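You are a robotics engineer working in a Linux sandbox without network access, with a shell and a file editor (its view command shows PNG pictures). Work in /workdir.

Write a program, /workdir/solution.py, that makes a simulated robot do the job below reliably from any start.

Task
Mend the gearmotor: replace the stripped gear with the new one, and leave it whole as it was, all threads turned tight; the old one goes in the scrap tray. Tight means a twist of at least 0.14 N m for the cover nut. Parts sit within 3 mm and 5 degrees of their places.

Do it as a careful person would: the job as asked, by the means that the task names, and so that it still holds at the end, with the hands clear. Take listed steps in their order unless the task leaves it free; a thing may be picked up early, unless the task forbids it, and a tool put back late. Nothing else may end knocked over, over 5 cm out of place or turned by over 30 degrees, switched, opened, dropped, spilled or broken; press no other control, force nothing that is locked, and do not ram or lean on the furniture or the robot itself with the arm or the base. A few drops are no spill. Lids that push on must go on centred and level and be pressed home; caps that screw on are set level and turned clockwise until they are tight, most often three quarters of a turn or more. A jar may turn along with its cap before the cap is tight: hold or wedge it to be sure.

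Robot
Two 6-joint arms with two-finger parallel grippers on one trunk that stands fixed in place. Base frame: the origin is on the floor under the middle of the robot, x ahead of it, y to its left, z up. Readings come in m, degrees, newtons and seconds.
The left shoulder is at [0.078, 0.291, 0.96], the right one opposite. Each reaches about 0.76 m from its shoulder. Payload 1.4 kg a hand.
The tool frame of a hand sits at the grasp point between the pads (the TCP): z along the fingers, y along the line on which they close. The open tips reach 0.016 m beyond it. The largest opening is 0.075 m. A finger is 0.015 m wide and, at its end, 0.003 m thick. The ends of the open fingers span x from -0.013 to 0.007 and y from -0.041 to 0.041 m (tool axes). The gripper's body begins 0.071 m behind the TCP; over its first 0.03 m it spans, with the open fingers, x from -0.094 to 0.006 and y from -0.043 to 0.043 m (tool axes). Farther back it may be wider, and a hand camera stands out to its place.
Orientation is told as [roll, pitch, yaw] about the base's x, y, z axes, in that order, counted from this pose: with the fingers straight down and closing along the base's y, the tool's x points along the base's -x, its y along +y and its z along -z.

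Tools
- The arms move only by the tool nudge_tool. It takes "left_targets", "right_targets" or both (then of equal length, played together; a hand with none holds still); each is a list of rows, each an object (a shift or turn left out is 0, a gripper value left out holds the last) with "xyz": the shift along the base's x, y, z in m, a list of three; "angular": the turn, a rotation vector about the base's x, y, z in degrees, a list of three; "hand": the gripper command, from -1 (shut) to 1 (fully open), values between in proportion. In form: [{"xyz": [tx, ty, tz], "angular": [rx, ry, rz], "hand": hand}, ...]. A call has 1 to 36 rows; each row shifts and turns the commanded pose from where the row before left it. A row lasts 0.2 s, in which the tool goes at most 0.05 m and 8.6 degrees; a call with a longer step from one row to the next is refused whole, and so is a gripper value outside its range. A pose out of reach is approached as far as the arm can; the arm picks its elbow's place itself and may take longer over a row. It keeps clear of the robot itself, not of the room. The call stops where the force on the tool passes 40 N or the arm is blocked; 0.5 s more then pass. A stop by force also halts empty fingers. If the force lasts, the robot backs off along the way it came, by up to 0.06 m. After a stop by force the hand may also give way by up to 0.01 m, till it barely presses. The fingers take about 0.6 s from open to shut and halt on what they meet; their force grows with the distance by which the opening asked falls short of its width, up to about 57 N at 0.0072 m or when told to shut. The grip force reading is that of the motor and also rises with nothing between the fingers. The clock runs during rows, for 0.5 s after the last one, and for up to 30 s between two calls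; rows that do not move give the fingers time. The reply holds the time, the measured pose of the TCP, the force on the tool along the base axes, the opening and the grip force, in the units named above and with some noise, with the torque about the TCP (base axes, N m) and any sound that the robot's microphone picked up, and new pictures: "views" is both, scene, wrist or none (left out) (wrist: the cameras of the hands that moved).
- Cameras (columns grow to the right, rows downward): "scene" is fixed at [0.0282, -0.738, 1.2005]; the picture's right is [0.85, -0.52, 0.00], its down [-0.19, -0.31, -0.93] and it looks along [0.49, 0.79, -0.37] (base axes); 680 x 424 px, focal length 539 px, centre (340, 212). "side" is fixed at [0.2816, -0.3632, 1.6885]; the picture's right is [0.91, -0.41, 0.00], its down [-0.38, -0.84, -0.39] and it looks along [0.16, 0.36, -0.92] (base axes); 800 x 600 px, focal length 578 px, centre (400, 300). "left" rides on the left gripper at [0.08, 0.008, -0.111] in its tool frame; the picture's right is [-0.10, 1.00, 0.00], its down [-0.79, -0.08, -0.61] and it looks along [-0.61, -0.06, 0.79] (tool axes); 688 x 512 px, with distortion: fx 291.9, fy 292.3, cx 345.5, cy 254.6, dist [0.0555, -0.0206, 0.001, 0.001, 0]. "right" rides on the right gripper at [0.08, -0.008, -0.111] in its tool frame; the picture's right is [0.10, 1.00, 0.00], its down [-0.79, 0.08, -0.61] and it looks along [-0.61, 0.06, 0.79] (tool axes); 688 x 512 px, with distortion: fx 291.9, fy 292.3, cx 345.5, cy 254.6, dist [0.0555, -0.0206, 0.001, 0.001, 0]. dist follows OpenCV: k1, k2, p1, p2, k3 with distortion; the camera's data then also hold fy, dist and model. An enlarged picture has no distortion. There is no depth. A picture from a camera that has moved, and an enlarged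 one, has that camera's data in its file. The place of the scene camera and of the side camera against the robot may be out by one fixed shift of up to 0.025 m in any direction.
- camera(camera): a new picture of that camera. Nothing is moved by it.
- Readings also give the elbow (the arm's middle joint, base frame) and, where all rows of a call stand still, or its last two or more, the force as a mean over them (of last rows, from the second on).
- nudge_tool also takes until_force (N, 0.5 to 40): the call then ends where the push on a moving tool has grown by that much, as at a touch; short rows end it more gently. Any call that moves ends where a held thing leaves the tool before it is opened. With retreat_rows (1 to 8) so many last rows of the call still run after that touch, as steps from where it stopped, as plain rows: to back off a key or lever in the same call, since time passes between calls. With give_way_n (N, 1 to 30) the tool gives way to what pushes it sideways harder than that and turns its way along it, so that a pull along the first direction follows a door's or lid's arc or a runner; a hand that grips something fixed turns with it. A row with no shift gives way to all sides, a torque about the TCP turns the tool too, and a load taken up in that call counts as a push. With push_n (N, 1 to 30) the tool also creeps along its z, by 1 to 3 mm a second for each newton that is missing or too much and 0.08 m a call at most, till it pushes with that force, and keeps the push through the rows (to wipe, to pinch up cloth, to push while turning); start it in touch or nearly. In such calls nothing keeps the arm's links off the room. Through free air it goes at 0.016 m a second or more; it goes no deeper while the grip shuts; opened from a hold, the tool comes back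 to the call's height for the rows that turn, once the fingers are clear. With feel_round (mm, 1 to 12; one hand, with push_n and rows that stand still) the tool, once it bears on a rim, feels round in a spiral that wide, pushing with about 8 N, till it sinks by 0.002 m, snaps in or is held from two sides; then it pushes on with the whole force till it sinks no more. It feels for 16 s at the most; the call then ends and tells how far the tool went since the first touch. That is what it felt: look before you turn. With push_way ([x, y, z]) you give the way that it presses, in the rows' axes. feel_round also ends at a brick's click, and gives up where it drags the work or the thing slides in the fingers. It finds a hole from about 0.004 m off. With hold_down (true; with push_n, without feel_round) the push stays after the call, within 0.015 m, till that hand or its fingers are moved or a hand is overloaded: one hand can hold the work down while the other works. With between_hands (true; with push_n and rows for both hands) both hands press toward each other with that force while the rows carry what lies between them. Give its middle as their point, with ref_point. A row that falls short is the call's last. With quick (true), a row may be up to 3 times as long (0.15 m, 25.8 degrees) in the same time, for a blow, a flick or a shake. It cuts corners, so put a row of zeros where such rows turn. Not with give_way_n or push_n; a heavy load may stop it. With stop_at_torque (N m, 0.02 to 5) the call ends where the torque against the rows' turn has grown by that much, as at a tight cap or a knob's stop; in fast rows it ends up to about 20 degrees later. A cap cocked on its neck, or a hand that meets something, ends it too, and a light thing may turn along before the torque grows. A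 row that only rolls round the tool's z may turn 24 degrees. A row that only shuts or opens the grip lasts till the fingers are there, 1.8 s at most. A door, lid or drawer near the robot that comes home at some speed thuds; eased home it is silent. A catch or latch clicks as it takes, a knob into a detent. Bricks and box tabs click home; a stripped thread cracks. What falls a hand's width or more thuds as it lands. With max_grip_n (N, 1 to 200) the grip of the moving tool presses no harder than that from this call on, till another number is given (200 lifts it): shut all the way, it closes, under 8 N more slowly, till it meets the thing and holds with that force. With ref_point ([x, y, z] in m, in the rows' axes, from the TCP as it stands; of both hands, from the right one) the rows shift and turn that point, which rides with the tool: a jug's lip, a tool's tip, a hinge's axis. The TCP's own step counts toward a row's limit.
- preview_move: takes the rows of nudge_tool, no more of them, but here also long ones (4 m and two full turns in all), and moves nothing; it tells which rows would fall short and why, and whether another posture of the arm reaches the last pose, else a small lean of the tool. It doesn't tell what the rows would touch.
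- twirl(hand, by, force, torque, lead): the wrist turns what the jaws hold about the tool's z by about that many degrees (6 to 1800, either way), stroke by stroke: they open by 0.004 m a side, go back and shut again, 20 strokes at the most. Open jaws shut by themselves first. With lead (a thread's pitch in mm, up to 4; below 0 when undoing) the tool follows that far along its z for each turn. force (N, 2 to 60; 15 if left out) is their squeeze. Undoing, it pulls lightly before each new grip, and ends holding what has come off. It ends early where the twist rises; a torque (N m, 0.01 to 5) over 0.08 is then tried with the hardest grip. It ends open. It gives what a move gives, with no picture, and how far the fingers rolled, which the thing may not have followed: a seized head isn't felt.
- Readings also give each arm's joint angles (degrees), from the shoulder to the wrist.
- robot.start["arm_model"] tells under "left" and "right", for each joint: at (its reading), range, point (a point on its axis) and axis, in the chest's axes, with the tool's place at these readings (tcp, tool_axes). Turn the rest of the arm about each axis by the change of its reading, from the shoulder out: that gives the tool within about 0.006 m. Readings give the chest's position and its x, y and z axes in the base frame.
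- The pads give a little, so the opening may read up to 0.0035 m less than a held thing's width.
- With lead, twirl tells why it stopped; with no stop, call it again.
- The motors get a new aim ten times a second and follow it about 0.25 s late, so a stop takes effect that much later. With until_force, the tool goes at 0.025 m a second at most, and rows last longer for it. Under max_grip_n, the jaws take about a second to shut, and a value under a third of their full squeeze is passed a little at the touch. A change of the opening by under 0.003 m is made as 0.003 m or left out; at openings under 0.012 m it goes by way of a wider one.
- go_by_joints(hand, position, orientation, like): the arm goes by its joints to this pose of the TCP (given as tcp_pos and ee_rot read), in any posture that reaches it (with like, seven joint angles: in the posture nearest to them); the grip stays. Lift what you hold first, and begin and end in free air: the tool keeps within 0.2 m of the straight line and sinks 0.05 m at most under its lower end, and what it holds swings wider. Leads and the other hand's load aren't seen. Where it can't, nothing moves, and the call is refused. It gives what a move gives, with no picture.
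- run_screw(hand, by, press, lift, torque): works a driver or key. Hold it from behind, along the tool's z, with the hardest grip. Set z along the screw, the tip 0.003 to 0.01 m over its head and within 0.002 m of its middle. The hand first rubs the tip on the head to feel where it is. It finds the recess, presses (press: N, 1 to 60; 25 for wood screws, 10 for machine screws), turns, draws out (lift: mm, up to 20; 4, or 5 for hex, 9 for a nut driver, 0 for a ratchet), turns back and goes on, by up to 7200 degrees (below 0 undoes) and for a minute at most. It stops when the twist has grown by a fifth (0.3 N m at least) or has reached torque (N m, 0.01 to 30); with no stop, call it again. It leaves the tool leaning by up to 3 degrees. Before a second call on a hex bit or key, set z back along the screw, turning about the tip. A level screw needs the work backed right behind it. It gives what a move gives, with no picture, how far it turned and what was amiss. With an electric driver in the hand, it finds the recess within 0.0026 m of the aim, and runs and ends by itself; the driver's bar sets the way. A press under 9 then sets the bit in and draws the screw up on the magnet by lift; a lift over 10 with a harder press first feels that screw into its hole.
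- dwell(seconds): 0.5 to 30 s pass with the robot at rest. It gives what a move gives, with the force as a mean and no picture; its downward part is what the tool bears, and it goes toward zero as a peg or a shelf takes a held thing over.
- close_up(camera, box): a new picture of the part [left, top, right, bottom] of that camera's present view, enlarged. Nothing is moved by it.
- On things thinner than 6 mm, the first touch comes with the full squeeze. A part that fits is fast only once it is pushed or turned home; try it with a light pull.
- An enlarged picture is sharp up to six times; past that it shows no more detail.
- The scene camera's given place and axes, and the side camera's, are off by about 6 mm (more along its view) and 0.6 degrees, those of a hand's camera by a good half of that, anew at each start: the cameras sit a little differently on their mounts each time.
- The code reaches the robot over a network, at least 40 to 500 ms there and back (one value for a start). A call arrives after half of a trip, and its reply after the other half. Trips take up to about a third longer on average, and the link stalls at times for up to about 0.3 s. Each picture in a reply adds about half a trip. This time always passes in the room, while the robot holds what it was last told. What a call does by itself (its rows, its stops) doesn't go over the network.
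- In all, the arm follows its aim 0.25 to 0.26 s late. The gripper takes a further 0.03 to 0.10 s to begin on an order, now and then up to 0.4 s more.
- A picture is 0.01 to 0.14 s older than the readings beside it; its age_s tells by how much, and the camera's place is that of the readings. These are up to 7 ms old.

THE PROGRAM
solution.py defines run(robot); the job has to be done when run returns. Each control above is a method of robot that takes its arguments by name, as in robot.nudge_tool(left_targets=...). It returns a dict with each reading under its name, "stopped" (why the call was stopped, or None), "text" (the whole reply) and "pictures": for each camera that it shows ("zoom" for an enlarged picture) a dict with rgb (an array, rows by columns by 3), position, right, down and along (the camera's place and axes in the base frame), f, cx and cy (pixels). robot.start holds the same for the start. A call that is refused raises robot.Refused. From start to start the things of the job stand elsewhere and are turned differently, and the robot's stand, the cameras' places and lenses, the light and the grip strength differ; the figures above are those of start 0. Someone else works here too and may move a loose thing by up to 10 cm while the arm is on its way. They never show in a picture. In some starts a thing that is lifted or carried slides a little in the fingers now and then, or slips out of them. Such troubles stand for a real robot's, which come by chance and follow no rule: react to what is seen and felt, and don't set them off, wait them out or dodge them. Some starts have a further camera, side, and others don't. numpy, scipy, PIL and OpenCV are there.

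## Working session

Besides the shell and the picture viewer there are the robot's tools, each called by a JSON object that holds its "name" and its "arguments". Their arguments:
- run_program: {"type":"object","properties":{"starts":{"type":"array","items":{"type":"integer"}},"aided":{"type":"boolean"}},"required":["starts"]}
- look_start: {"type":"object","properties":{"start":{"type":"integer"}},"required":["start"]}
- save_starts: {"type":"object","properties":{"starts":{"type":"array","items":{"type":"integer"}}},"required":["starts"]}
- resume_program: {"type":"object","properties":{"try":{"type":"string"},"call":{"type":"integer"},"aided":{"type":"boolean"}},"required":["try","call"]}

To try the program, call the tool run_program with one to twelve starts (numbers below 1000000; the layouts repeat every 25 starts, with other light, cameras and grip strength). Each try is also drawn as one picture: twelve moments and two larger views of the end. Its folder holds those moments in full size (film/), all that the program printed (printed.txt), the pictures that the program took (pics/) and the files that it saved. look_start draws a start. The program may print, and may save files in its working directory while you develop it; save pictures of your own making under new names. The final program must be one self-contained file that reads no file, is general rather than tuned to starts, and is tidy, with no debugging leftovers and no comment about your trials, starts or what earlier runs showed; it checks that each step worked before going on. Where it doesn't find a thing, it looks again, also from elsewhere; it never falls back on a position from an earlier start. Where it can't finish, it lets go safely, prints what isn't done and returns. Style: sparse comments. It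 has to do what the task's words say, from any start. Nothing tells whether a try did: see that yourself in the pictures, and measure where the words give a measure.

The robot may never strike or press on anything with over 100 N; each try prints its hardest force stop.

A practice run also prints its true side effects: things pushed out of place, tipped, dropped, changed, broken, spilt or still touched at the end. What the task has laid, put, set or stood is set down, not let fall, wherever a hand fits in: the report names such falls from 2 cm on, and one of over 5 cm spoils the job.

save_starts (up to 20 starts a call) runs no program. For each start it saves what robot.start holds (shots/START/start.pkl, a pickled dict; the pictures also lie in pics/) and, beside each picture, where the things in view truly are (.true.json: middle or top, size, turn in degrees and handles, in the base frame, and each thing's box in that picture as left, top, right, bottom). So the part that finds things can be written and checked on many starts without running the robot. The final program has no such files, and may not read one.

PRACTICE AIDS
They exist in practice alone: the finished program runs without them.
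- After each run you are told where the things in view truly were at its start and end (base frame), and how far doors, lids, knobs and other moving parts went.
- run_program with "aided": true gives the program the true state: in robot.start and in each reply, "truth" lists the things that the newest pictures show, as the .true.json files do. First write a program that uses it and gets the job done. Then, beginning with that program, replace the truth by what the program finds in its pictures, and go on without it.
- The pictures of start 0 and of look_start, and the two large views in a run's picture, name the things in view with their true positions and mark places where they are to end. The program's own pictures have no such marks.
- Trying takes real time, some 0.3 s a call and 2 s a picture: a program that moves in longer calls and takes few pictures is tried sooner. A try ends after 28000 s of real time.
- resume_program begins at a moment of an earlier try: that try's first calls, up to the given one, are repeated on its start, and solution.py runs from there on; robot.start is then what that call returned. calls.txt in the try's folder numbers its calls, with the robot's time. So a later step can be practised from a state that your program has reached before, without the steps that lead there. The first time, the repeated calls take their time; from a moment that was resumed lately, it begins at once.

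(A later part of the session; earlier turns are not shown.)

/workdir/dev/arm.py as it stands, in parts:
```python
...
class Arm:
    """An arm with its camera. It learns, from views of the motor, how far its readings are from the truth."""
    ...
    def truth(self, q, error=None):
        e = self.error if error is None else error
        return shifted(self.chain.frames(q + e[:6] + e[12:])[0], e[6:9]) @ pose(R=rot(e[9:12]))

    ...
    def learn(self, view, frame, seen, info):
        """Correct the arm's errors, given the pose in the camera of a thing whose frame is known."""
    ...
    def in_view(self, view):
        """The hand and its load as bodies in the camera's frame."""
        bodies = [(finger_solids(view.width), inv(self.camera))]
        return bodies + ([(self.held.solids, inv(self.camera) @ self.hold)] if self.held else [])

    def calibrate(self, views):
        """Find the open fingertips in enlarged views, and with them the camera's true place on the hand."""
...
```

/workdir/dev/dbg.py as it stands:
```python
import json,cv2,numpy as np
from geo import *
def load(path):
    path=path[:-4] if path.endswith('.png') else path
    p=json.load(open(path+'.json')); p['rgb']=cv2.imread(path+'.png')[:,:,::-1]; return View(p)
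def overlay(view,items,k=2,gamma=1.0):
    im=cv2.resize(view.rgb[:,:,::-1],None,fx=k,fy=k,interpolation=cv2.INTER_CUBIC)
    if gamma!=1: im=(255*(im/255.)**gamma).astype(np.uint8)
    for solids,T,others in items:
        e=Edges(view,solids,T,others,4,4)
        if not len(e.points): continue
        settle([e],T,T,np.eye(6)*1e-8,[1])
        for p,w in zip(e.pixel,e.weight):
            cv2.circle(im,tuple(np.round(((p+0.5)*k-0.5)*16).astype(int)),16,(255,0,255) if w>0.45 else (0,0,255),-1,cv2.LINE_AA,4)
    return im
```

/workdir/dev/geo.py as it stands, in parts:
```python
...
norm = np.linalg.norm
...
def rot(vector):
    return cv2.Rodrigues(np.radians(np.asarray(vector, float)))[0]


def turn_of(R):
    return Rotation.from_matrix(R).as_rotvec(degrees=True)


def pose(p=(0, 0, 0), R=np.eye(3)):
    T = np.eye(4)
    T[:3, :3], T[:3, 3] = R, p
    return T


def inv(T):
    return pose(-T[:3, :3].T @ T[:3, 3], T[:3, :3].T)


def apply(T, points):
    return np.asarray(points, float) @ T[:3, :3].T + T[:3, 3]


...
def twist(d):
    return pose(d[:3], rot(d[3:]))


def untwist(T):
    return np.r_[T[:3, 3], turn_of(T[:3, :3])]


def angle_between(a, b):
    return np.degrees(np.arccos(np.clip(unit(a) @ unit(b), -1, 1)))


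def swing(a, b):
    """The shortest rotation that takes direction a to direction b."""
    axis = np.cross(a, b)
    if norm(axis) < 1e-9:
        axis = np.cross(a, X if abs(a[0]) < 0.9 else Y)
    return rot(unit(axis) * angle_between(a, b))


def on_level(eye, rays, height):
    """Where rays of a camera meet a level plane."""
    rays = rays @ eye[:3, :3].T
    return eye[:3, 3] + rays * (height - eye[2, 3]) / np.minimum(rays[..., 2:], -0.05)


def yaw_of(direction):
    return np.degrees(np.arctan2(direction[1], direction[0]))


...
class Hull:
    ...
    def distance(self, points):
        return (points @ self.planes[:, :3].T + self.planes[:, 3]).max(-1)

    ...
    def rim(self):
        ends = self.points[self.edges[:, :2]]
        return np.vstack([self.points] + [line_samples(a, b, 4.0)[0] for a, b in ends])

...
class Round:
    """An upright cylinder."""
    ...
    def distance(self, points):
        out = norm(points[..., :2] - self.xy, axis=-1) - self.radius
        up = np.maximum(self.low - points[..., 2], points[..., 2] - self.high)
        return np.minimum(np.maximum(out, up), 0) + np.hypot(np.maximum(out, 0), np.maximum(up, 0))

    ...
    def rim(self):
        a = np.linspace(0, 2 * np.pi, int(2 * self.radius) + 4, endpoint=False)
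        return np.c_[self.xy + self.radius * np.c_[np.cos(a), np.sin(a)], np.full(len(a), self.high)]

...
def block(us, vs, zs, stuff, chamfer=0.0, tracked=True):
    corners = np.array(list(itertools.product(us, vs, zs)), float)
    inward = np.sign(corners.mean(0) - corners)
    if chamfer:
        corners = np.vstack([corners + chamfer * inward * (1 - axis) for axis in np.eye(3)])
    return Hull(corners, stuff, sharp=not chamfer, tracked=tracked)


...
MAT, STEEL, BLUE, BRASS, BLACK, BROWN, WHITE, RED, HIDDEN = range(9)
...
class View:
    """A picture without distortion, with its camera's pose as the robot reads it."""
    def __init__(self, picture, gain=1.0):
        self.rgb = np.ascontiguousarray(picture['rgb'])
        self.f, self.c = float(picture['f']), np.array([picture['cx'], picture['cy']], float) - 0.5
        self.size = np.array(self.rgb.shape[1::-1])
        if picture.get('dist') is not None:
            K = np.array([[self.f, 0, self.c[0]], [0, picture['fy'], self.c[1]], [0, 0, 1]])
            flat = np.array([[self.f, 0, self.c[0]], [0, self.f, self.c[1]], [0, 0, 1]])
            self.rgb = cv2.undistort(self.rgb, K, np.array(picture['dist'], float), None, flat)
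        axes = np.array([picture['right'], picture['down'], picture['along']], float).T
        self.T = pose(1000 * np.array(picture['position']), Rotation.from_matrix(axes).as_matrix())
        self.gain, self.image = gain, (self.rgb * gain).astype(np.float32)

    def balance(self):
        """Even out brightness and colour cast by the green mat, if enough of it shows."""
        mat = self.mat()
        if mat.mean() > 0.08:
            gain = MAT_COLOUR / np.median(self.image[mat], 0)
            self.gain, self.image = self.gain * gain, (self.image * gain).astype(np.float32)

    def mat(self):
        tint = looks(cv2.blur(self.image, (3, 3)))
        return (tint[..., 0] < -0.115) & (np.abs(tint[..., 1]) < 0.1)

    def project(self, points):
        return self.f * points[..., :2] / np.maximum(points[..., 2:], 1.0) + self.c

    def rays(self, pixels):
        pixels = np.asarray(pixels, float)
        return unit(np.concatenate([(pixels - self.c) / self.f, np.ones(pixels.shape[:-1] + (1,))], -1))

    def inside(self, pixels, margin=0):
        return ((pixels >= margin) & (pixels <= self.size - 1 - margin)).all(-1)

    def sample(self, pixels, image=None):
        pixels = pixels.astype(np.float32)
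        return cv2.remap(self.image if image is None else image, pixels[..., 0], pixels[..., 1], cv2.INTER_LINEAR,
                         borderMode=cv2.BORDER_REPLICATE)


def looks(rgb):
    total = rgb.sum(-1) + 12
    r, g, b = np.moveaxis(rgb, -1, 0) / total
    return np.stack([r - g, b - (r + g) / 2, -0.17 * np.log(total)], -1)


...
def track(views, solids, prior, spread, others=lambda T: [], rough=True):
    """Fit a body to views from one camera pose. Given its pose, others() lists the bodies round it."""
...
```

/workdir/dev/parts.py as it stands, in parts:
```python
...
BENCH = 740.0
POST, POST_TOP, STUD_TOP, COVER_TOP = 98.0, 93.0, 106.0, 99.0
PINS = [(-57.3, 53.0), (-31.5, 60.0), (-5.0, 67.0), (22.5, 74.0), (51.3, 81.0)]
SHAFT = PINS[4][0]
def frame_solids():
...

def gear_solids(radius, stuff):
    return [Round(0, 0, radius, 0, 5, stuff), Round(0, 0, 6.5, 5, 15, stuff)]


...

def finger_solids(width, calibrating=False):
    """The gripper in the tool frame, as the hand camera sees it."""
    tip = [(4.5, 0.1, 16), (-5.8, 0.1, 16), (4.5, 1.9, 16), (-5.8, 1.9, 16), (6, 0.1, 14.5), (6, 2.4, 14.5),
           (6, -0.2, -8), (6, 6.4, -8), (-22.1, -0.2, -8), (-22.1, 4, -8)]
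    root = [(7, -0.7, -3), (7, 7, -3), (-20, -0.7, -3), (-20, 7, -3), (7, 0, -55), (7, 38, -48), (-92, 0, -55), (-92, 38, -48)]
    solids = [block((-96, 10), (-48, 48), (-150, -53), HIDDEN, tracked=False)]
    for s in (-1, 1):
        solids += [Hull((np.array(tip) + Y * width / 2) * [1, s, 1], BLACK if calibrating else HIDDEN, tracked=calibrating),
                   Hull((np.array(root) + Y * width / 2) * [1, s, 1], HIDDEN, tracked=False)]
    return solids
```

View /tmp/m.png

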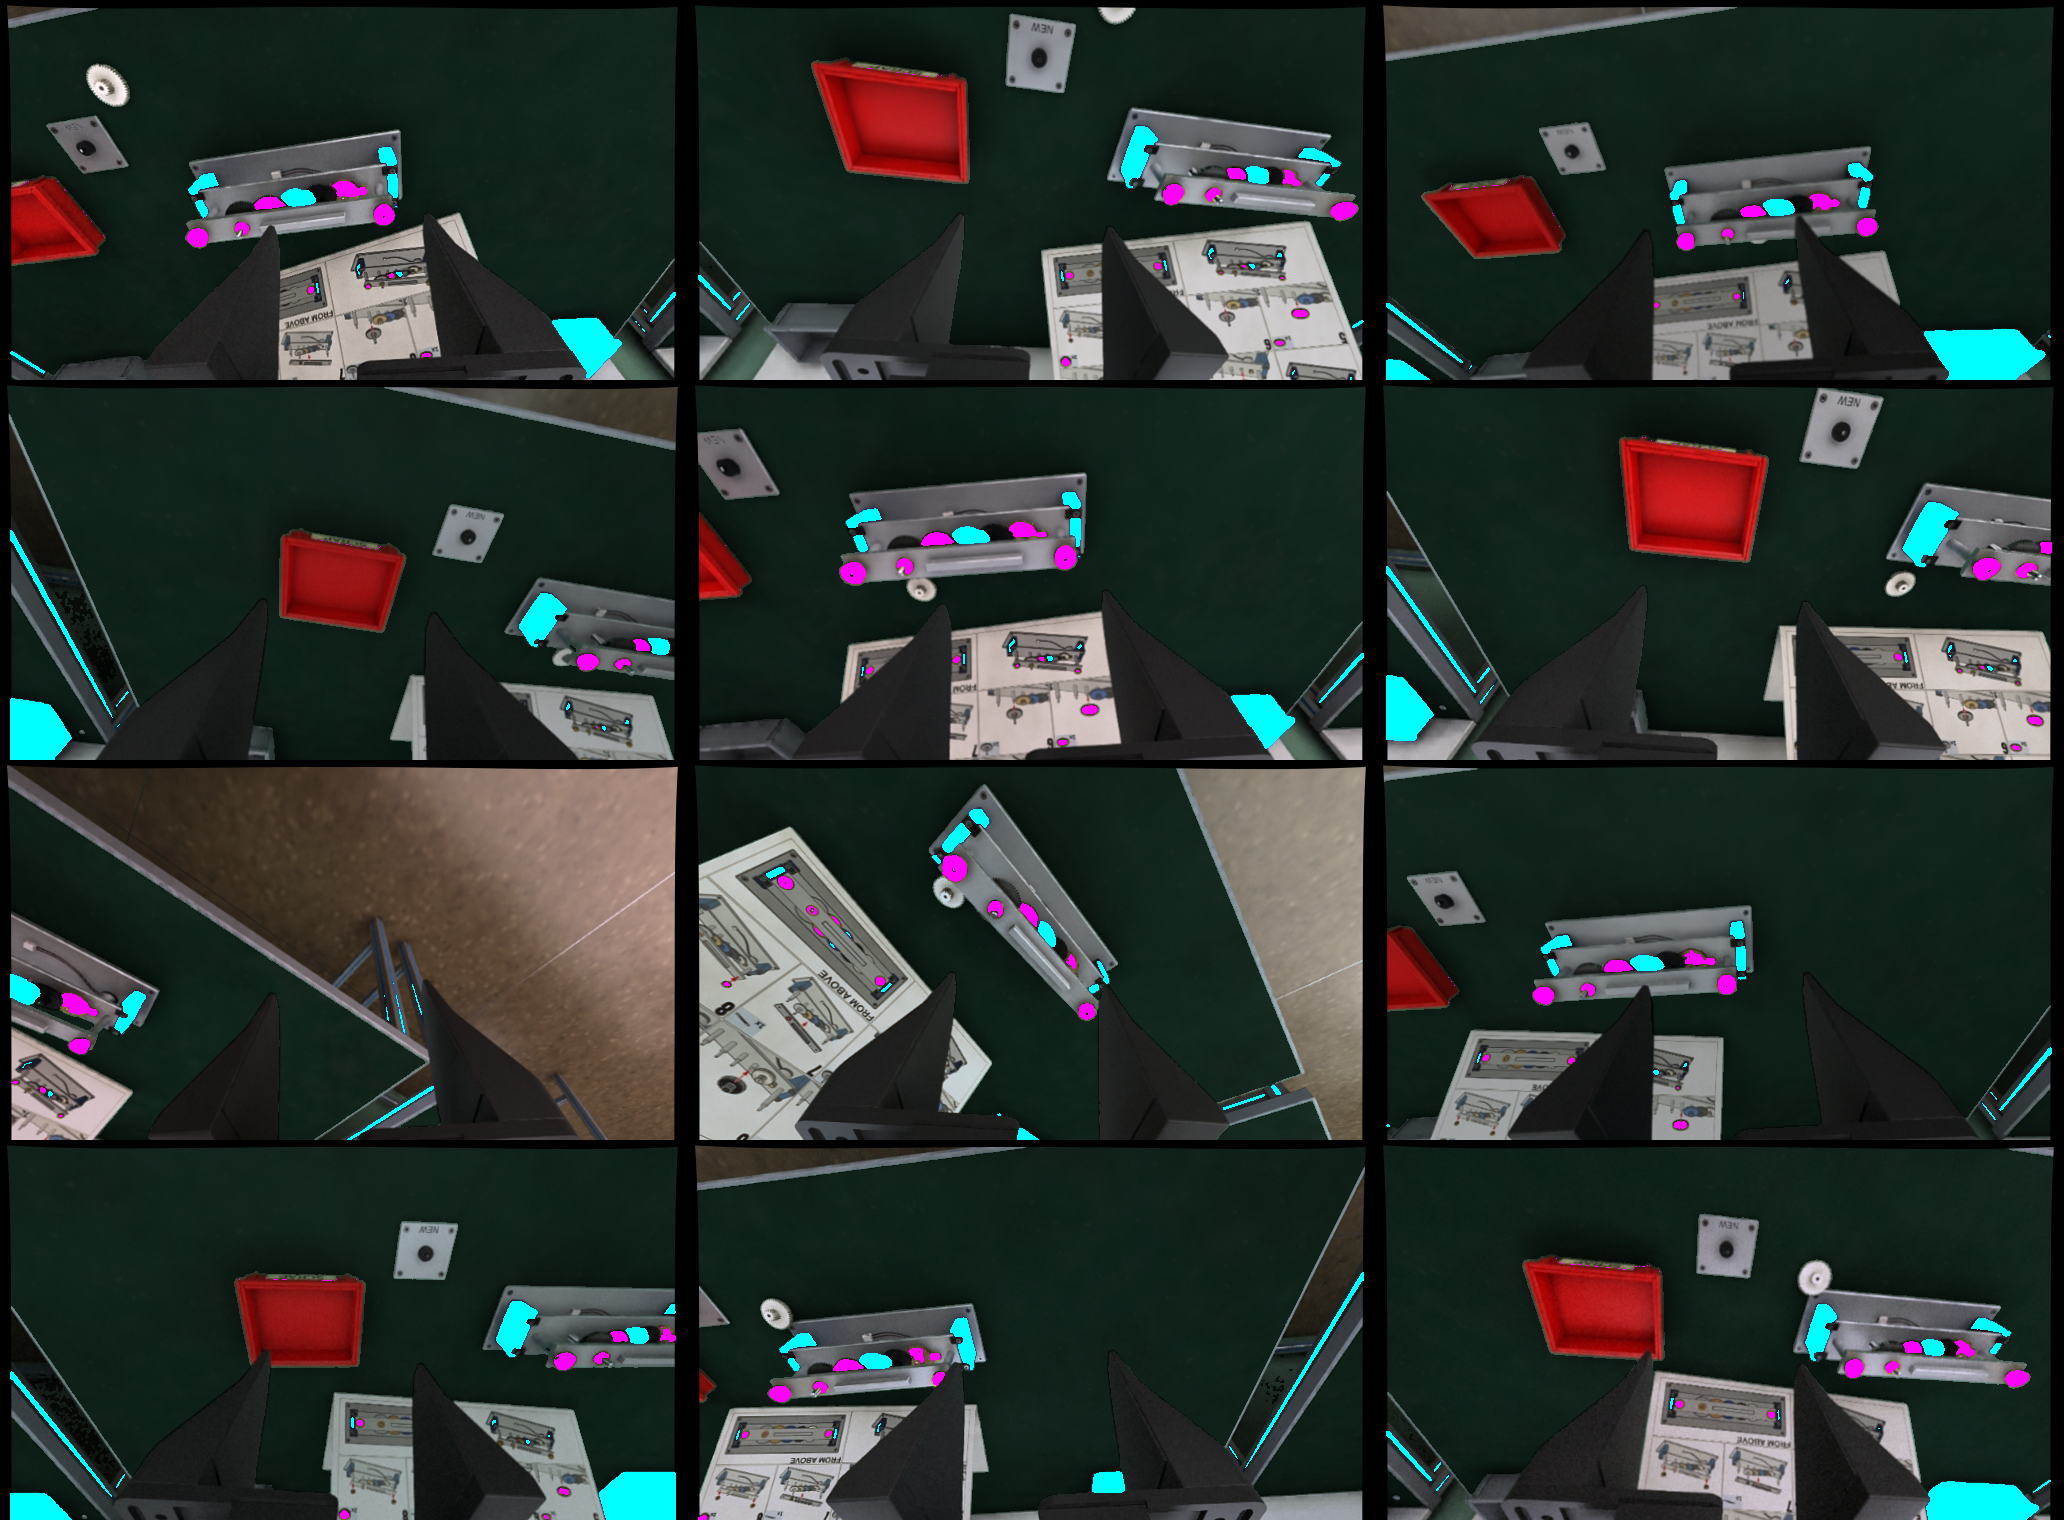

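```bash
cd /workdir/dev
python3 - <<'EOF'
s=open('geo.py').read()
s=s.replace('''            flat = np.array([[self.f, 0, self.c[0]], [0, self.f, self.c[1]], [0, 0, 1]])''','''            self.f *= 1.045
            flat = np.array([[self.f, 0, self.c[0]], [0, self.f, self.c[1]], [0, 0, 1]])''')
open('geo.py','w').write(s)
s=open('parts.py').read()
s=s[:s.index('def gear_solids')]+'''class Part:
    """A loose part. The fingertips hold it at a height above its foot, where it is so wide."""

    def __init__(self, name, stuff, solids, home, height, width, radius):
        self.name, self.stuff, self.solids, self.home = name, stuff, solids, home
        self.height, self.width, self.radius = height, width, radius
        self.points = np.vstack([solid.rim() for solid in solids])
        self.T, self.seated = None, home is not None


def gear(name, stuff, pin, radius):
    u, seat = PINS[pin]
    if u == SHAFT:
        solids = [Round(0, 0, radius, 0, 5, stuff), Round(0, 0, 6, 5, 11, stuff), Round(0, 0, 3, 11, 36, stuff)]
        return Part(name, stuff, solids, pose([u, 0, seat]), 20, 6, radius)
    solids = [Round(0, 0, radius, 0, 5, stuff), Round(0, 0, 6.5, 5, 15, stuff)]
    return Part(name, stuff, solids, pose([u, 0, seat]), 6, 13, radius)


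def cover():
    solids = [block((-108, 108), (-14, 14), (0, 6), STEEL), block((-60, 30.3), (-4, 4), (5, 16), STEEL, 1, tracked=False),
              Round(SHAFT, 0, 8, 6, 11, BRASS)]
    return Part('cover', STEEL, solids, pose([0, 0, POST_TOP]), 7.5, 8, 109)


def nut(name, u):
    solids = [Round(0, 0, 10, 4.4, 12.8, BRASS), Round(0, 0, 6, 0, 4.4, BRASS), Round(0, 0, 2.5, 12.9, 13, BLACK)]
    return Part(name, BRASS, solids, pose([u, 0, COVER_TOP]), 4.5, 20, 10)


def tray():
    walls = [block((-65, 65), (44 * s, 50 * s), (0, 35), RED) for s in (-1, 1)]
    walls += [block((59 * s, 65 * s), (-50, 50), (0, 35), RED) for s in (-1, 1)]
    return Part('scrap tray', RED, walls + [block((-65, 65), (-50, 50), (0, 4), RED, tracked=False)], None, 0, 0, 82)


'''+s[s.index('def finger_solids'):]+'''

def hand_clearance(T, opening, points):
    """The least distance of points from the hand at a pose."""
    p = apply(inv(T), points)
    p = p[(norm(p - [-10, 0, -60], axis=1) < 190)]
    if not len(p):
        return 60.0
    beside = np.c_[p[:, 0], np.abs(p[:, 1]) - opening / 2, p[:, 2]]
    return min(60.0, *(s.distance(beside).min() for s in FINGER), *(s.distance(p).min() for s in HAND))


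FINGER = finger_solids(0.0)[-2:]
HAND = [block((-96, 10), (-48, 48), (-240, -53), HIDDEN), block((55, 110), (-30, 30), (-150, -95), HIDDEN)]
'''
open('parts.py','w').write(s)
EOF
cat > scene.py <<'EOF'
from arm import *
# ---------------------------------------------------------------- the scene


def blobs(mask, least):
    _, _, stats, centres = cv2.connectedComponentsWithStats(mask.astype(np.uint8))
    return centres[1:][stats[1:, cv2.CC_STAT_AREA] >= least]


def motor_guesses(view, eye):
    """Poses of the closed motor in the camera, from its two nuts and the bush between them."""
    tint = looks(cv2.blur(view.image, (3, 3)))
    spots = blobs((tint[..., 1] < -0.17) & (np.abs(tint[..., 0] - 0.07) < 0.16), 25)
    spots = on_level(eye, view.rays(spots), BENCH + 108)
    for a, b, c in itertools.permutations(spots[:24], 3):
        scale = 2 * POST / norm(c - a)
        if 0.75 < scale < 1.3 and norm(a + (c - a) * (POST + SHAFT) / (2 * POST) - b) < 12:
            top = eye[:3, 3] + scale * ((a + c) / 2 - eye[:3, 3])
            yield inv(eye) @ pose(top - 109 * Z, rot(Z * yaw_of(c - a)))


class Scene:
    """The motor, the parts and a map of the bench."""

    CELL = 4.0

    def __init__(self):
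        self.motor, self.frame = None, frame_solids()
        self.frame_points = np.vstack([solid.rim() for solid in self.frame])
        self.nuts, self.cover, self.tray = [nut('first nut', -POST), nut('second nut', POST)], cover(), tray()
        self.old, self.new = gear('stripped gear', BROWN, 0, 18.0), gear('new gear', WHITE, 0, 18.0)
        self.gears = [gear('black gear', BLACK, 1, 19.0), gear('blue gear', BLUE, 2, 20.0),
                      gear('gold gear', BRASS, 3, 20.6), gear('output gear', STEEL, 4, 21.5)]
        self.new.seated = False
        self.parts = [*self.nuts, self.cover, self.old, self.new, *self.gears, self.tray]
        x, y = np.meshgrid(np.arange(40, 900, self.CELL), np.arange(-800, 800, self.CELL), indexing='ij')
        self.cells = np.dstack([x, y, np.full(x.shape, BENCH)])
        self.mat, self.low = np.zeros(x.shape, bool), np.zeros(x.shape, bool)
        self.terrain = np.zeros((0, 3))

    def where(self, part):
        return self.motor @ part.home if part.seated else part.T

    def bodies(self, motor, eye, but=None):
        """The parts in a camera's frame, given the motor's pose in it."""
        seated = [(p.solids, motor @ p.home) for p in self.parts if p.seated and p is not but]
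        return seated + [(p.solids, inv(eye) @ p.T) for p in self.parts if not p.seated and p.T is not None and p is not but]

    def fit_motor(self, arm, views, prior, spread):
        hand, eye = arm.in_view(views[0]), arm.eye(views[0])
        return track(views, self.frame, prior, spread, lambda T: hand + self.bodies(T, eye))

    def anchor(self, arm, views):
        """Find the motor in an arm's views without knowing where it is."""
        spread = np.diag([5.0] * 3 + [4.0, 3.0, 2.0]) ** 2
        spread = pose_spread(spread, 100 * Z)
        fits = [(*self.fit_motor(arm, [view], guess, spread), view) for view in views for guess in motor_guesses(view, arm.eye(view))]
        fits = [fit for fit in fits if fit[2] > 0.6]
        if not fits:
            return False
        T, info, met, view = max(fits, key=lambda fit: fit[2])
        if self.motor is None:
            eye = arm.eye(view)
            seen = eye @ T
            level = swing(seen[:3, 2], Z)
            centre = eye[:3, 3] + level @ (seen[:3, 3] - eye[:3, 3])
            self.motor = pose([*centre[:2], BENCH], level @ seen[:3, :3])
        arm.spread(view, self.motor)
        arm.learn(view, self.motor, T, info)
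        return True

    def fix(self, arm, views):
        """Correct the arm's errors by the motor, where enough of it shows."""
        view = views[0]
        prior, spread = inv(arm.eye(view)) @ self.motor, arm.spread(view, self.motor)
        if view.inside(view.project(apply(prior, self.frame_points))).mean() < 0.2:
            return False
        T, info, met = self.fit_motor(arm, views, prior, spread)
        jump = untwist(inv(prior) @ T)
        before = arm.truth(view.q)
        good = met > 0.6 and jump @ np.linalg.solve(spread, jump) < 100
        if good:
            arm.learn(view, self.motor, T, info - np.linalg.inv(spread) + 1e-4 * np.eye(6))
        print('   fix', arm.side, good, round(met, 2), 'maha', round(jump @ np.linalg.solve(spread, jump), 1), 'dtool', arm.truth(view.q)[:3, 3] - before[:3, 3], turn_of(arm.truth(view.q)[:3, :3] @ before[:3, :3].T))
        LOG.append(dict(side=arm.side, q=view.q, T=T, info=info - np.linalg.inv(spread), met=met, camera=arm.camera, motor=self.motor, held=arm.held and arm.held.name, force=arm.force))
        return good

    # The bench

    def chart(self, view, eye):
        """Mark the cells of the bench that show bare in a view."""
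        seen = apply(inv(eye), self.cells)
        pixel = view.project(seen)
        bare = cv2.erode(cv2.morphologyEx(view.mat().astype(np.uint8), cv2.MORPH_CLOSE, np.ones((3, 3))), np.ones((3, 3)))
        self.mat |= (view.sample(pixel, bare.astype(np.float32)) > 0.5) & view.inside(pixel) & (seen[..., 2] > 0.5 * norm(seen, axis=-1))

    def gaps(self, free):
        return self.CELL * cv2.distanceTransform((~free).astype(np.uint8), cv2.DIST_L2, 5)

    def raise_terrain(self):
        """What isn't bare bench or a known thing counts as a heap that gets higher toward its middle."""
        local = apply(inv(self.motor), self.cells)
        behind = local[..., 1] * np.sign(self.motor[:3, 1] @ self.motor[:3, 3])
        known = (np.abs(local[..., 0]) < 136) & (np.abs(behind) < 50) | self.low
        hull = cv2.fillConvexPoly(np.zeros(self.mat.shape, np.uint8), cv2.convexHull(cv2.findNonZero(self.mat.astype(np.uint8))), 1)
        free = self.mat | known | (cv2.erode(hull, np.ones((5, 5))) == 0) & (behind < 0)
        gap = self.gaps(free)
        count, label = cv2.connectedComponents((~free).astype(np.uint8))
        deep = np.array([gap[label == k].max(initial=0) for k in range(count)])[label] > 45
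        height = np.where(deep, np.minimum(1.5 * gap + 5, 280), np.minimum(gap + 2, 22))
        keep = ~free & (gap < 200) & ((gap < 40) | (np.indices(gap.shape) % 2 == 0).all(0))
        stand = [[x, y, BENCH + 95] for x in (130, 165) for y in range(-450, 451, 10)]
        self.terrain = np.vstack([(self.cells + height[..., None] * Z)[keep], stand])

    def obstacles(self, near, but=()):
        things = [apply(self.where(p), p.points) for p in self.parts if p not in but and self.where(p) is not None]
        points = np.vstack([self.terrain, apply(self.motor, self.frame_points), *things])
        return points[norm(points[:, :2] - near[:2], axis=1) < 200]


LOG = []
EOF
python3 - <<'EOF'
s=open('/workdir/dev/geo.py').read()
s=s.replace('''def angle_between(a, b):''','''def pose_spread(spread, pivot):
    """The covariance of a twist about the origin, given that of a twist about a pivot."""
    move = np.eye(6)
    move[:3, 3:] = np.radians(np.cross(np.eye(3), pivot))
    return move @ spread @ move.T


def angle_between(a, b):''')
open('/workdir/dev/geo.py','w').write(s)
EOF
cat > t_find.py <<'EOF'
from scene import *
from dbg import load
import pickle,json,time,glob,sys
np.set_printoptions(suppress=True,linewidth=200,precision=2)
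print(untwist(pose([0,0,100])@twist(np.array([0,0,0,1.,0,0]))@pose([0,0,-100])), pose_spread(np.diag([0,0,0,1.,0,0]),100*Z)[:,3])
class R: pass
def setup(s):
    D=f'/workdir/runs/008_start{s}'; d=pickle.load(open(D+'/survey.pkl','rb')); r=R(); r.start=d['start']
    sc=Scene(); arms=[Arm(r,k) for k in('left','right')]; V={}
    for a,f in zip(arms,sorted(glob.glob(D+'/pics/*zoom.png'))):
        V[a]=[]
        for sh in d['shots']:
            if sh['side']==a.side:
                v=View(sh['pic'],a.whole.gain); v.balance(); v.q=sh['q']; v.width=sh['width']; V[a].append(v)
        z=load(f); z.image=(z.image*a.whole.gain).astype(np.float32); z.width=75.; a.calibrate([z])
    for a in arms: t=time.time(); print(s,a.side,sc.anchor(a,V[a]),sc.motor[:3,3] if sc.motor is not None else None,time.time()-t)
    for a in arms:
        for v in V[a]: sc.fix(a,[v])
        for v in V[a]:
            if a.anchored: sc.chart(v,a.eye(v))
        print(a.error)
    sc.raise_terrain()
    return sc,arms,V
if __name__=='__main__':
    ims=[]
    for s in [0,2,5,6,9,13,16,17,18,19,23,24]:
        sc,arms,V=setup(s)
        im=np.zeros(sc.mat.shape+(3,),np.uint8); im[sc.mat]=(0,110,0)
        for p in sc.terrain:
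            i,j=((p[:2]-sc.cells[0,0,:2])/4).round().astype(int); im[i,j]=(255-min(255,int((p[2]-740)*3)),60,min(255,int(60+(p[2]-740)*2)))
        ims.append(cv2.resize(im[::-1,::-1],None,fx=1.6,fy=1.6,interpolation=0))
    cv2.imwrite('/tmp/m.png',np.vstack([np.hstack(ims[i:i+3]) for i in range(0,12,3)]))
    pickle.dump(LOG,open('/tmp/log.pkl','wb'))
EOF
python3 t_find.py
```

```text
[0.   1.75 0.02 1.   0.   0.  ] [0.   1.75 0.   1.   0.   0.  ]
0 left True [516.65  84.11 740.  ] 0.48822736740112305
0 right True [516.65  84.11 740.  ] 0.14450454711914062
   fix left True 0.9 maha 4.5 dtool [10.17 -3.76 -3.42] [ 0.01  0.48 -0.04]
   fix left True 0.9 maha 1.8 dtool [ 0.84 -1.2  -0.93] [-0.13 -0.02 -0.15]
   fix left True 0.94 maha 1.2 dtool [-0.25  0.5   1.04] [-0.07 -0.07  0.06]
   fix left True 0.93 maha 0.8 dtool [-0.93 -0.43 -0.09] [-0.16  0.24  0.08]
[  2.5   -0.32   1.02   2.28   0.59   2.52  11.44 -18.68   2.79   0.09  -0.04   0.1    0.01   0.11   0.05   0.05  -0.12   0.01]
   fix right True 0.9 maha 2.1 dtool [ 1.22 -0.92  0.43] [-0.14 -0.22 -0.3 ]
   fix right True 0.9 maha 1.4 dtool [-1.21  0.52  0.15] [0.02 0.28 0.26]
   fix right True 0.69 maha 0.1 dtool [-0.1  -0.33 -0.11] [-0.04 -0.04 -0.  ]
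   fix right True 0.84 maha 1.4 dtool [-0.95  1.27  0.44] [ 0.33  0.07 -0.03]
[ 1.86 -0.    1.    3.97  0.4  -1.56 39.96 -9.83  3.15 -0.11 -0.08 -0.06  0.01 -0.02  0.01  0.2   0.13 -0.01]
2 left True [400.37 128.99 740.  ] 0.43709468841552734
2 right False [400.37 128.99 740.  ] 0.06800603866577148
   fix left True 0.88 maha 0.0 dtool [ 0.05 -0.11  0.  ] [0.02 0.01 0.  ]
   fix left True 0.86 maha 3.6 dtool [-2.83  1.38  0.63] [ 0.4  -0.1  -0.13]
   fix left True 0.86 maha 2.7 dtool [-3.34  2.01  0.88] [ 0.29 -0.13  0.17]
   fix left True 0.86 maha 1.7 dtool [-1.09 -0.64  0.76] [-0.1   0.13  0.03]
[  2.59  -0.05   0.44   1.36   0.39   2.41  -6.55 -19.34   2.09  -0.02   0.19   0.1    0.01  -0.13  -0.03   0.23   0.08   0.03]
   fix right True 0.93 maha 2.4 dtool [ 0.68 -9.99  5.45] [-0.69  3.02  1.5 ]
   fix right True 0.85 maha 2.0 dtool [2.76 0.58 0.96] [ 0.   -0.23 -0.04]
[  0.93  -0.55   0.68   2.64   0.56  -0.51  18.36 -10.49   3.59   0.1    0.17  -0.02  -0.02  -0.03  -0.05  -0.05  -0.04   0.  ]
5 left True [453.34  39.09 740.  ] 0.2883274555206299
5 right True [453.34  39.09 740.  ] 0.21768856048583984
   fix left True 0.92 maha 0.1 dtool [ 0.12 -0.21  0.25] [0.04 0.05 0.02]
   fix left True 0.87 maha 6.1 dtool [-2.05  7.18 -0.34] [ 0.14 -0.46  0.05]
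   fix left True 0.87 maha 5.9 dtool [-2.3   2.45  2.32] [ 0.31 -0.65  0.12]
   fix left True 0.89 maha 2.5 dtool [-2.81 -1.23 -0.1 ] [-0.14  0.46 -0.25]
[  4.12   0.35   0.42   2.25   0.27   3.98  -8.3  -24.39   6.62  -0.24   0.33   0.16   0.06  -0.19  -0.09   0.14   0.15   0.14]
   fix right True 0.92 maha 0.0 dtool [0.03 0.04 0.01] [-0.01  0.01 -0.  ]
   fix right True 0.91 maha 1.0 dtool [ 0.71 -1.31 -0.68] [ 0.   -0.36  0.15]
   fix right True 0.75 maha 3.0 dtool [ 2.82 -1.11  0.43] [-0.15 -0.64 -0.02]
   fix right True 0.87 maha 1.3 dtool [ 0.8  -0.87  0.95] [-0.08 -0.02  0.1 ]
[ 1.66  0.43 -1.61 -0.48 -0.41 -0.01 -0.26 -0.34  2.88  0.23  0.22  0.   -0.02 -0.12 -0.14 -0.23 -0.18 -0.12]
6 left True [504.29 232.45 740.  ] 0.41925930976867676
6 right True [504.29 232.45 740.  ] 0.1196599006652832
   fix left True 0.87 maha 1.2 dtool [-0.43 -1.73  1.18] [-0.24 -0.23  0.02]
   fix left True 0.9 maha 0.4 dtool [-0.11  0.7  -0.56] [ 0.11  0.09 -0.03]
   fix left True 0.87 maha 0.8 dtool [-0.86  0.83 -0.36] [0.24 0.02 0.11]
   fix left True 0.88 maha 1.0 dtool [-0.91 -0.17  0.75] [-0.07  0.06 -0.09]
[ 1.03  0.85 -1.39  0.14 -0.73  0.93 -7.49 -5.5   3.23  0.01  0.18  0.04  0.01 -0.05 -0.02  0.12  0.05  0.03]
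   fix right True 0.88 maha 1.3 dtool [-1.18 -0.29  1.24] [-0.12 -0.09 -0.07]
   fix right True 0.78 maha 6.4 dtool [-6.33 -1.18  4.18] [-0.48 -0.04  0.08]
   fix right True 0.76 maha 0.8 dtool [-0.03 -0.83 -0.1 ] [-0.25 -0.29  0.04]
[ 1.3   0.39  0.96  0.9  -0.58 -3.36 21.39 -2.95 -0.42  0.03  0.11 -0.13  0.04 -0.04  0.01  0.08 -0.04 -0.17]
9 left True [457.67 129.3  740.  ] 0.32996034622192383
9 right True [457.67 129.3  740.  ] 0.23537254333496094
   fix left True 0.91 maha 0.8 dtool [-0.84 -0.65  0.69] [ 0.02  0.14 -0.11]
   fix left True 0.92 maha 0.4 dtool [ 0.71  0.3  -0.21] [ 0.03 -0.15  0.1 ]
   fix left True 0.91 maha 1.6 dtool [ 0.55 -1.45  1.13] [-0.04 -0.35 -0.12]
   fix left True 0.89 maha 1.1 dtool [0.25 0.85 0.05] [ 0.28  0.09 -0.  ]
[-0.3   0.15 -0.39 -0.31  0.38 -0.24 -2.05  1.43 -0.09 -0.16  0.08 -0.01 -0.03 -0.04 -0.04 -0.07  0.07  0.05]
   fix right True 0.89 maha 0.0 dtool [-0.03  0.01  0.05] [-0.01 -0.01 -0.  ]
   fix right True 0.89 maha 5.1 dtool [ 0.32 -4.48 -1.44] [-0.26 -0.56 -0.18]
   fix right True 0.71 maha 0.6 dtool [-1.15  0.84  0.2 ] [ 0.14 -0.11  0.1 ]
[ -1.38   0.22  -1.11  -0.31  -0.57  -1.24 -18.75  11.63   2.45   0.21   0.1   -0.05  -0.04  -0.04  -0.07  -0.15  -0.12   0.  ]
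13 left True [452.34 134.13 740.  ] 0.6011199951171875
13 right True [452.34 134.13 740.  ] 0.2477400302886963
   fix left True 0.92 maha 0.0 dtool [ 0.23 -0.06 -0.03] [0.01 0.04 0.  ]
   fix left True 0.89 maha 1.9 dtool [-1.65  0.93 -2.32] [ 0.27  0.16 -0.12]
   fix left True 0.84 maha 4.5 dtool [-2.21  2.09  0.08] [ 0.74 -0.    0.11]
   fix left True 0.89 maha 0.7 dtool [-0.4   0.25  0.56] [-0.04  0.11 -0.03]
[ 0.62  1.23 -1.52  0.39  0.81  0.57 -8.87 -4.11  3.35 -0.03  0.39  0.02  0.    0.04  0.04  0.13  0.2   0.1 ]
   fix right True 0.94 maha 0.3 dtool [-0.26  0.1   0.74] [-0.07  0.02 -0.04]
   fix right True 0.88 maha 1.3 dtool [ 0.89 -0.63  0.87] [-0.05 -0.4  -0.06]
   fix right True 0.84 maha 1.6 dtool [2.11 1.   0.78] [ 0.36 -0.34 -0.06]
[-0.81 -0.06  0.41  3.3  -1.07  0.48  9.58 10.37  3.5   0.21 -0.09  0.02 -0.01 -0.1  -0.1  -0.07  0.09  0.06]
16 left False None 0.052335262298583984
16 right True [ 480.73 -231.5   740.  ] 0.4555048942565918
   fix left True 0.89 maha 0.6 dtool [-12.97   4.9   -3.07] [1.11 2.   1.25]
   fix left True 0.87 maha 1.6 dtool [-0.77 -1.08  1.7 ] [-0.06 -0.32 -0.02]
   fix left True 0.75 maha 1.9 dtool [ 1.04 -1.49  1.13] [-0.53 -0.29 -0.19]
[ 1.   -0.2   1.01  1.52 -0.18 -0.12 -5.85 -4.32  0.06 -0.05 -0.32 -0.   -0.03 -0.12 -0.08 -0.05 -0.21  0.05]
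   fix right True 0.89 maha 1.1 dtool [-0.67 -0.36  0.88] [-0.22  0.15  0.05]
   fix right True 0.91 maha 0.2 dtool [0.6  0.33 0.  ] [ 0.04 -0.11 -0.06]
   fix right True 0.88 maha 1.7 dtool [ 1.44  1.64 -0.65] [ 0.24 -0.02  0.09]
   fix right True 0.85 maha 0.8 dtool [-1.78  1.4  -0.35] [0.2  0.24 0.12]
[ 0.82  0.13  0.9   2.47 -1.31  0.63  8.01 -2.69  2.58  0.12 -0.18  0.03  0.06  0.04  0.05  0.17  0.14 -0.05]
17 left False None 0.04473519325256348
17 right True [ 447.7  -202.65  740.  ] 0.37404322624206543
   fix left True 0.86 maha 1.3 dtool [-9.64  8.85  6.61] [ 1.08 -1.25  2.43]
   fix left True 0.85 maha 0.4 dtool [ 0.56  0.14 -0.16] [ 0.03 -0.13  0.13]
[  1.47  -0.76  -0.4    0.36   1.44  -0.95 -13.8   -2.26   1.16  -0.1    0.    -0.04   0.02  -0.01  -0.02  -0.03   0.05  -0.05]
   fix right True 0.87 maha 0.8 dtool [-3.43 -2.29 -0.29] [-0.08  0.28 -0.17]
   fix right True 0.87 maha 1.2 dtool [ 0.46 -1.2   0.1 ] [-0.09  0.02 -0.07]
   fix right True 0.87 maha 1.0 dtool [0.89 0.98 0.22] [ 0.11 -0.16  0.2 ]
   fix right True 0.81 maha 0.5 dtool [-0.39 -0.23  0.29] [0.11 0.1  0.09]
[ 0.85 -0.21  0.55  1.14 -1.14  0.79  3.03 -7.18  1.13  0.13  0.02  0.03 -0.01 -0.03  0.    0.12  0.01 -0.08]
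18 left True [496.17 128.72 740.  ] 0.3645310401916504
18 right True [496.17 128.72 740.  ] 0.1316845417022705
   fix left True 0.92 maha 1.9 dtool [-0.7  -1.33 -0.2 ] [-0.38  0.27 -0.06]
   fix left True 0.91 maha 1.2 dtool [1.08 1.08 0.01] [ 0.15 -0.23  0.01]
   fix left True 0.82 maha 1.9 dtool [0.17 0.1  1.65] [ 0.08 -0.32 -0.19]
   fix left True 0.92 maha 2.1 dtool [0.47 1.4  0.88] [-0.16  0.17  0.11]
[ 0.49  0.64 -0.11  3.03 -1.26  0.58  3.15 -1.06  5.62 -0.07  0.35  0.03  0.03 -0.12 -0.06  0.17 -0.06  0.07]
   fix right True 0.91 maha 1.0 dtool [ 1.53 -0.2  -0.87] [0.12 0.17 0.06]
   fix right True 0.87 maha 6.1 dtool [ 4.34 -4.07 -5.06] [ 0.17 -0.5   0.1 ]
   fix right True 0.77 maha 1.6 dtool [2.36 0.68 0.98] [-0.01 -0.44 -0.06]
   fix right True 0.78 maha 1.9 dtool [-0.71  0.59  0.9 ] [ 0.32 -0.1   0.07]
[ -3.01  -0.82  -1.22   1.39   2.04   1.93 -30.32  14.98   4.77   0.23   0.01   0.08  -0.04  -0.12  -0.14  -0.21   0.04   0.07]
19 left True [510.78 136.22 740.  ] 0.7542731761932373
19 right True [510.78 136.22 740.  ] 0.2726144790649414
   fix left True 0.87 maha 1.7 dtool [-0.15 -1.89  0.09] [-0.26  0.13 -0.23]
   fix left True 0.9 maha 1.0 dtool [0.52 0.96 0.06] [ 0.14 -0.18  0.16]
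   fix left True 0.91 maha 1.7 dtool [ 2.65 -0.91  0.96] [-0.02 -0.46 -0.23]
   fix left True 0.81 maha 1.8 dtool [-1.25  0.82  0.49] [-0.1   0.38  0.1 ]
[ 0.21  0.38 -0.97 -0.99  1.21  0.38 -6.16 -0.39  2.45 -0.13  0.14  0.01  0.01 -0.07 -0.03  0.06 -0.    0.07]
   fix right True 0.84 maha 0.5 dtool [ 0.82  1.4  -0.37] [0.1  0.01 0.13]
   fix right True 0.84 maha 0.2 dtool [-0.11 -0.31  0.22] [-0.06 -0.01 -0.09]
   fix right True 0.68 maha 0.4 dtool [-1.03 -0.38  0.23] [-0.08 -0.04  0.03]
   fix right True 0.77 maha 0.7 dtool [-0.36  0.59  0.64] [ 0.2  -0.04  0.1 ]
[ 0.13  0.13 -0.33  1.42 -0.26 -2.02  1.19  7.48  2.71  0.07  0.01 -0.08  0.02 -0.04 -0.02  0.06  0.07 -0.09]
23 left True [508.72  38.44 740.  ] 0.5986943244934082
23 right True [508.72  38.44 740.  ] 0.24778199195861816
   fix left True 0.9 maha 0.0 dtool [-0.01 -0.18  0.18] [0.03 0.02 0.02]
   fix left True 0.89 maha 2.9 dtool [-0.37  5.09 -0.8 ] [-0.04 -0.36  0.02]
   fix left True 0.89 maha 1.6 dtool [1.92 0.38 0.64] [ 0.11 -0.4  -0.16]
   fix left True 0.87 maha 2.8 dtool [0.95 2.92 0.17] [-0.32  0.27 -0.02]
[ 0.92  1.24 -1.92  0.43  0.59  1.09 -7.19 -0.4   5.15 -0.07  0.08  0.04  0.06 -0.08 -0.09 -0.03  0.09  0.05]
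   fix right True 0.88 maha 5.5 dtool [ 2.12  3.89 -2.53] [0.22 0.55 0.34]
   fix right True 0.87 maha 2.0 dtool [ 1.85 -0.95  0.33] [ 0.01 -0.42 -0.2 ]
   fix right True 0.79 maha 1.5 dtool [1.77 0.8  1.67] [ 0.04 -0.35 -0.01]
   fix right True 0.87 maha 1.0 dtool [0.   0.03 0.77] [ 0.08 -0.    0.04]
[-2.15 -0.33 -0.37 -0.2   1.94 -1.7  -8.87 18.75  2.08  0.13  0.11 -0.07  0.01 -0.08 -0.08 -0.12  0.14 -0.02]
24 left True [463.13  86.3  740.  ] 0.35642528533935547
24 right True [463.13  86.3  740.  ] 0.20073795318603516
   fix left True 0.85 maha 2.3 dtool [ 2.37 -3.44  0.3 ] [-0.24 -0.15 -0.2 ]
   fix left True 0.91 maha 0.7 dtool [-0.86  0.73  0.09] [0.16 0.15 0.17]
   fix left True 0.92 maha 2.9 dtool [-3.18  0.2   2.01] [ 0.05 -0.24  0.14]
   fix left True 0.92 maha 0.9 dtool [-0.4   0.06  0.6 ] [-0.08  0.17 -0.06]
[  3.38   0.49  -0.05   1.46   2.52   3.26  -5.73 -26.73   2.23  -0.05  -0.03   0.14   0.01  -0.11  -0.04   0.16  -0.02   0.01]
   fix right True 0.89 maha 1.8 dtool [-0.9  -2.95  0.54] [-0.18 -0.03 -0.2 ]
   fix right True 0.92 maha 0.4 dtool [-0.13  0.62  0.04] [0.04 0.02 0.15]
   fix right True 0.76 maha 0.9 dtool [ 1.28 -1.16  0.16] [-0.13 -0.28 -0.08]
   fix right True 0.82 maha 1.0 dtool [-0.25  0.49  0.81] [ 0.23 -0.04  0.13]
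[  4.13   0.09   0.17   2.01  -0.88  -0.39  39.22 -17.97   2.53   0.11  -0.05  -0.01   0.01  -0.07  -0.05   0.03   0.04  -0.05]
```

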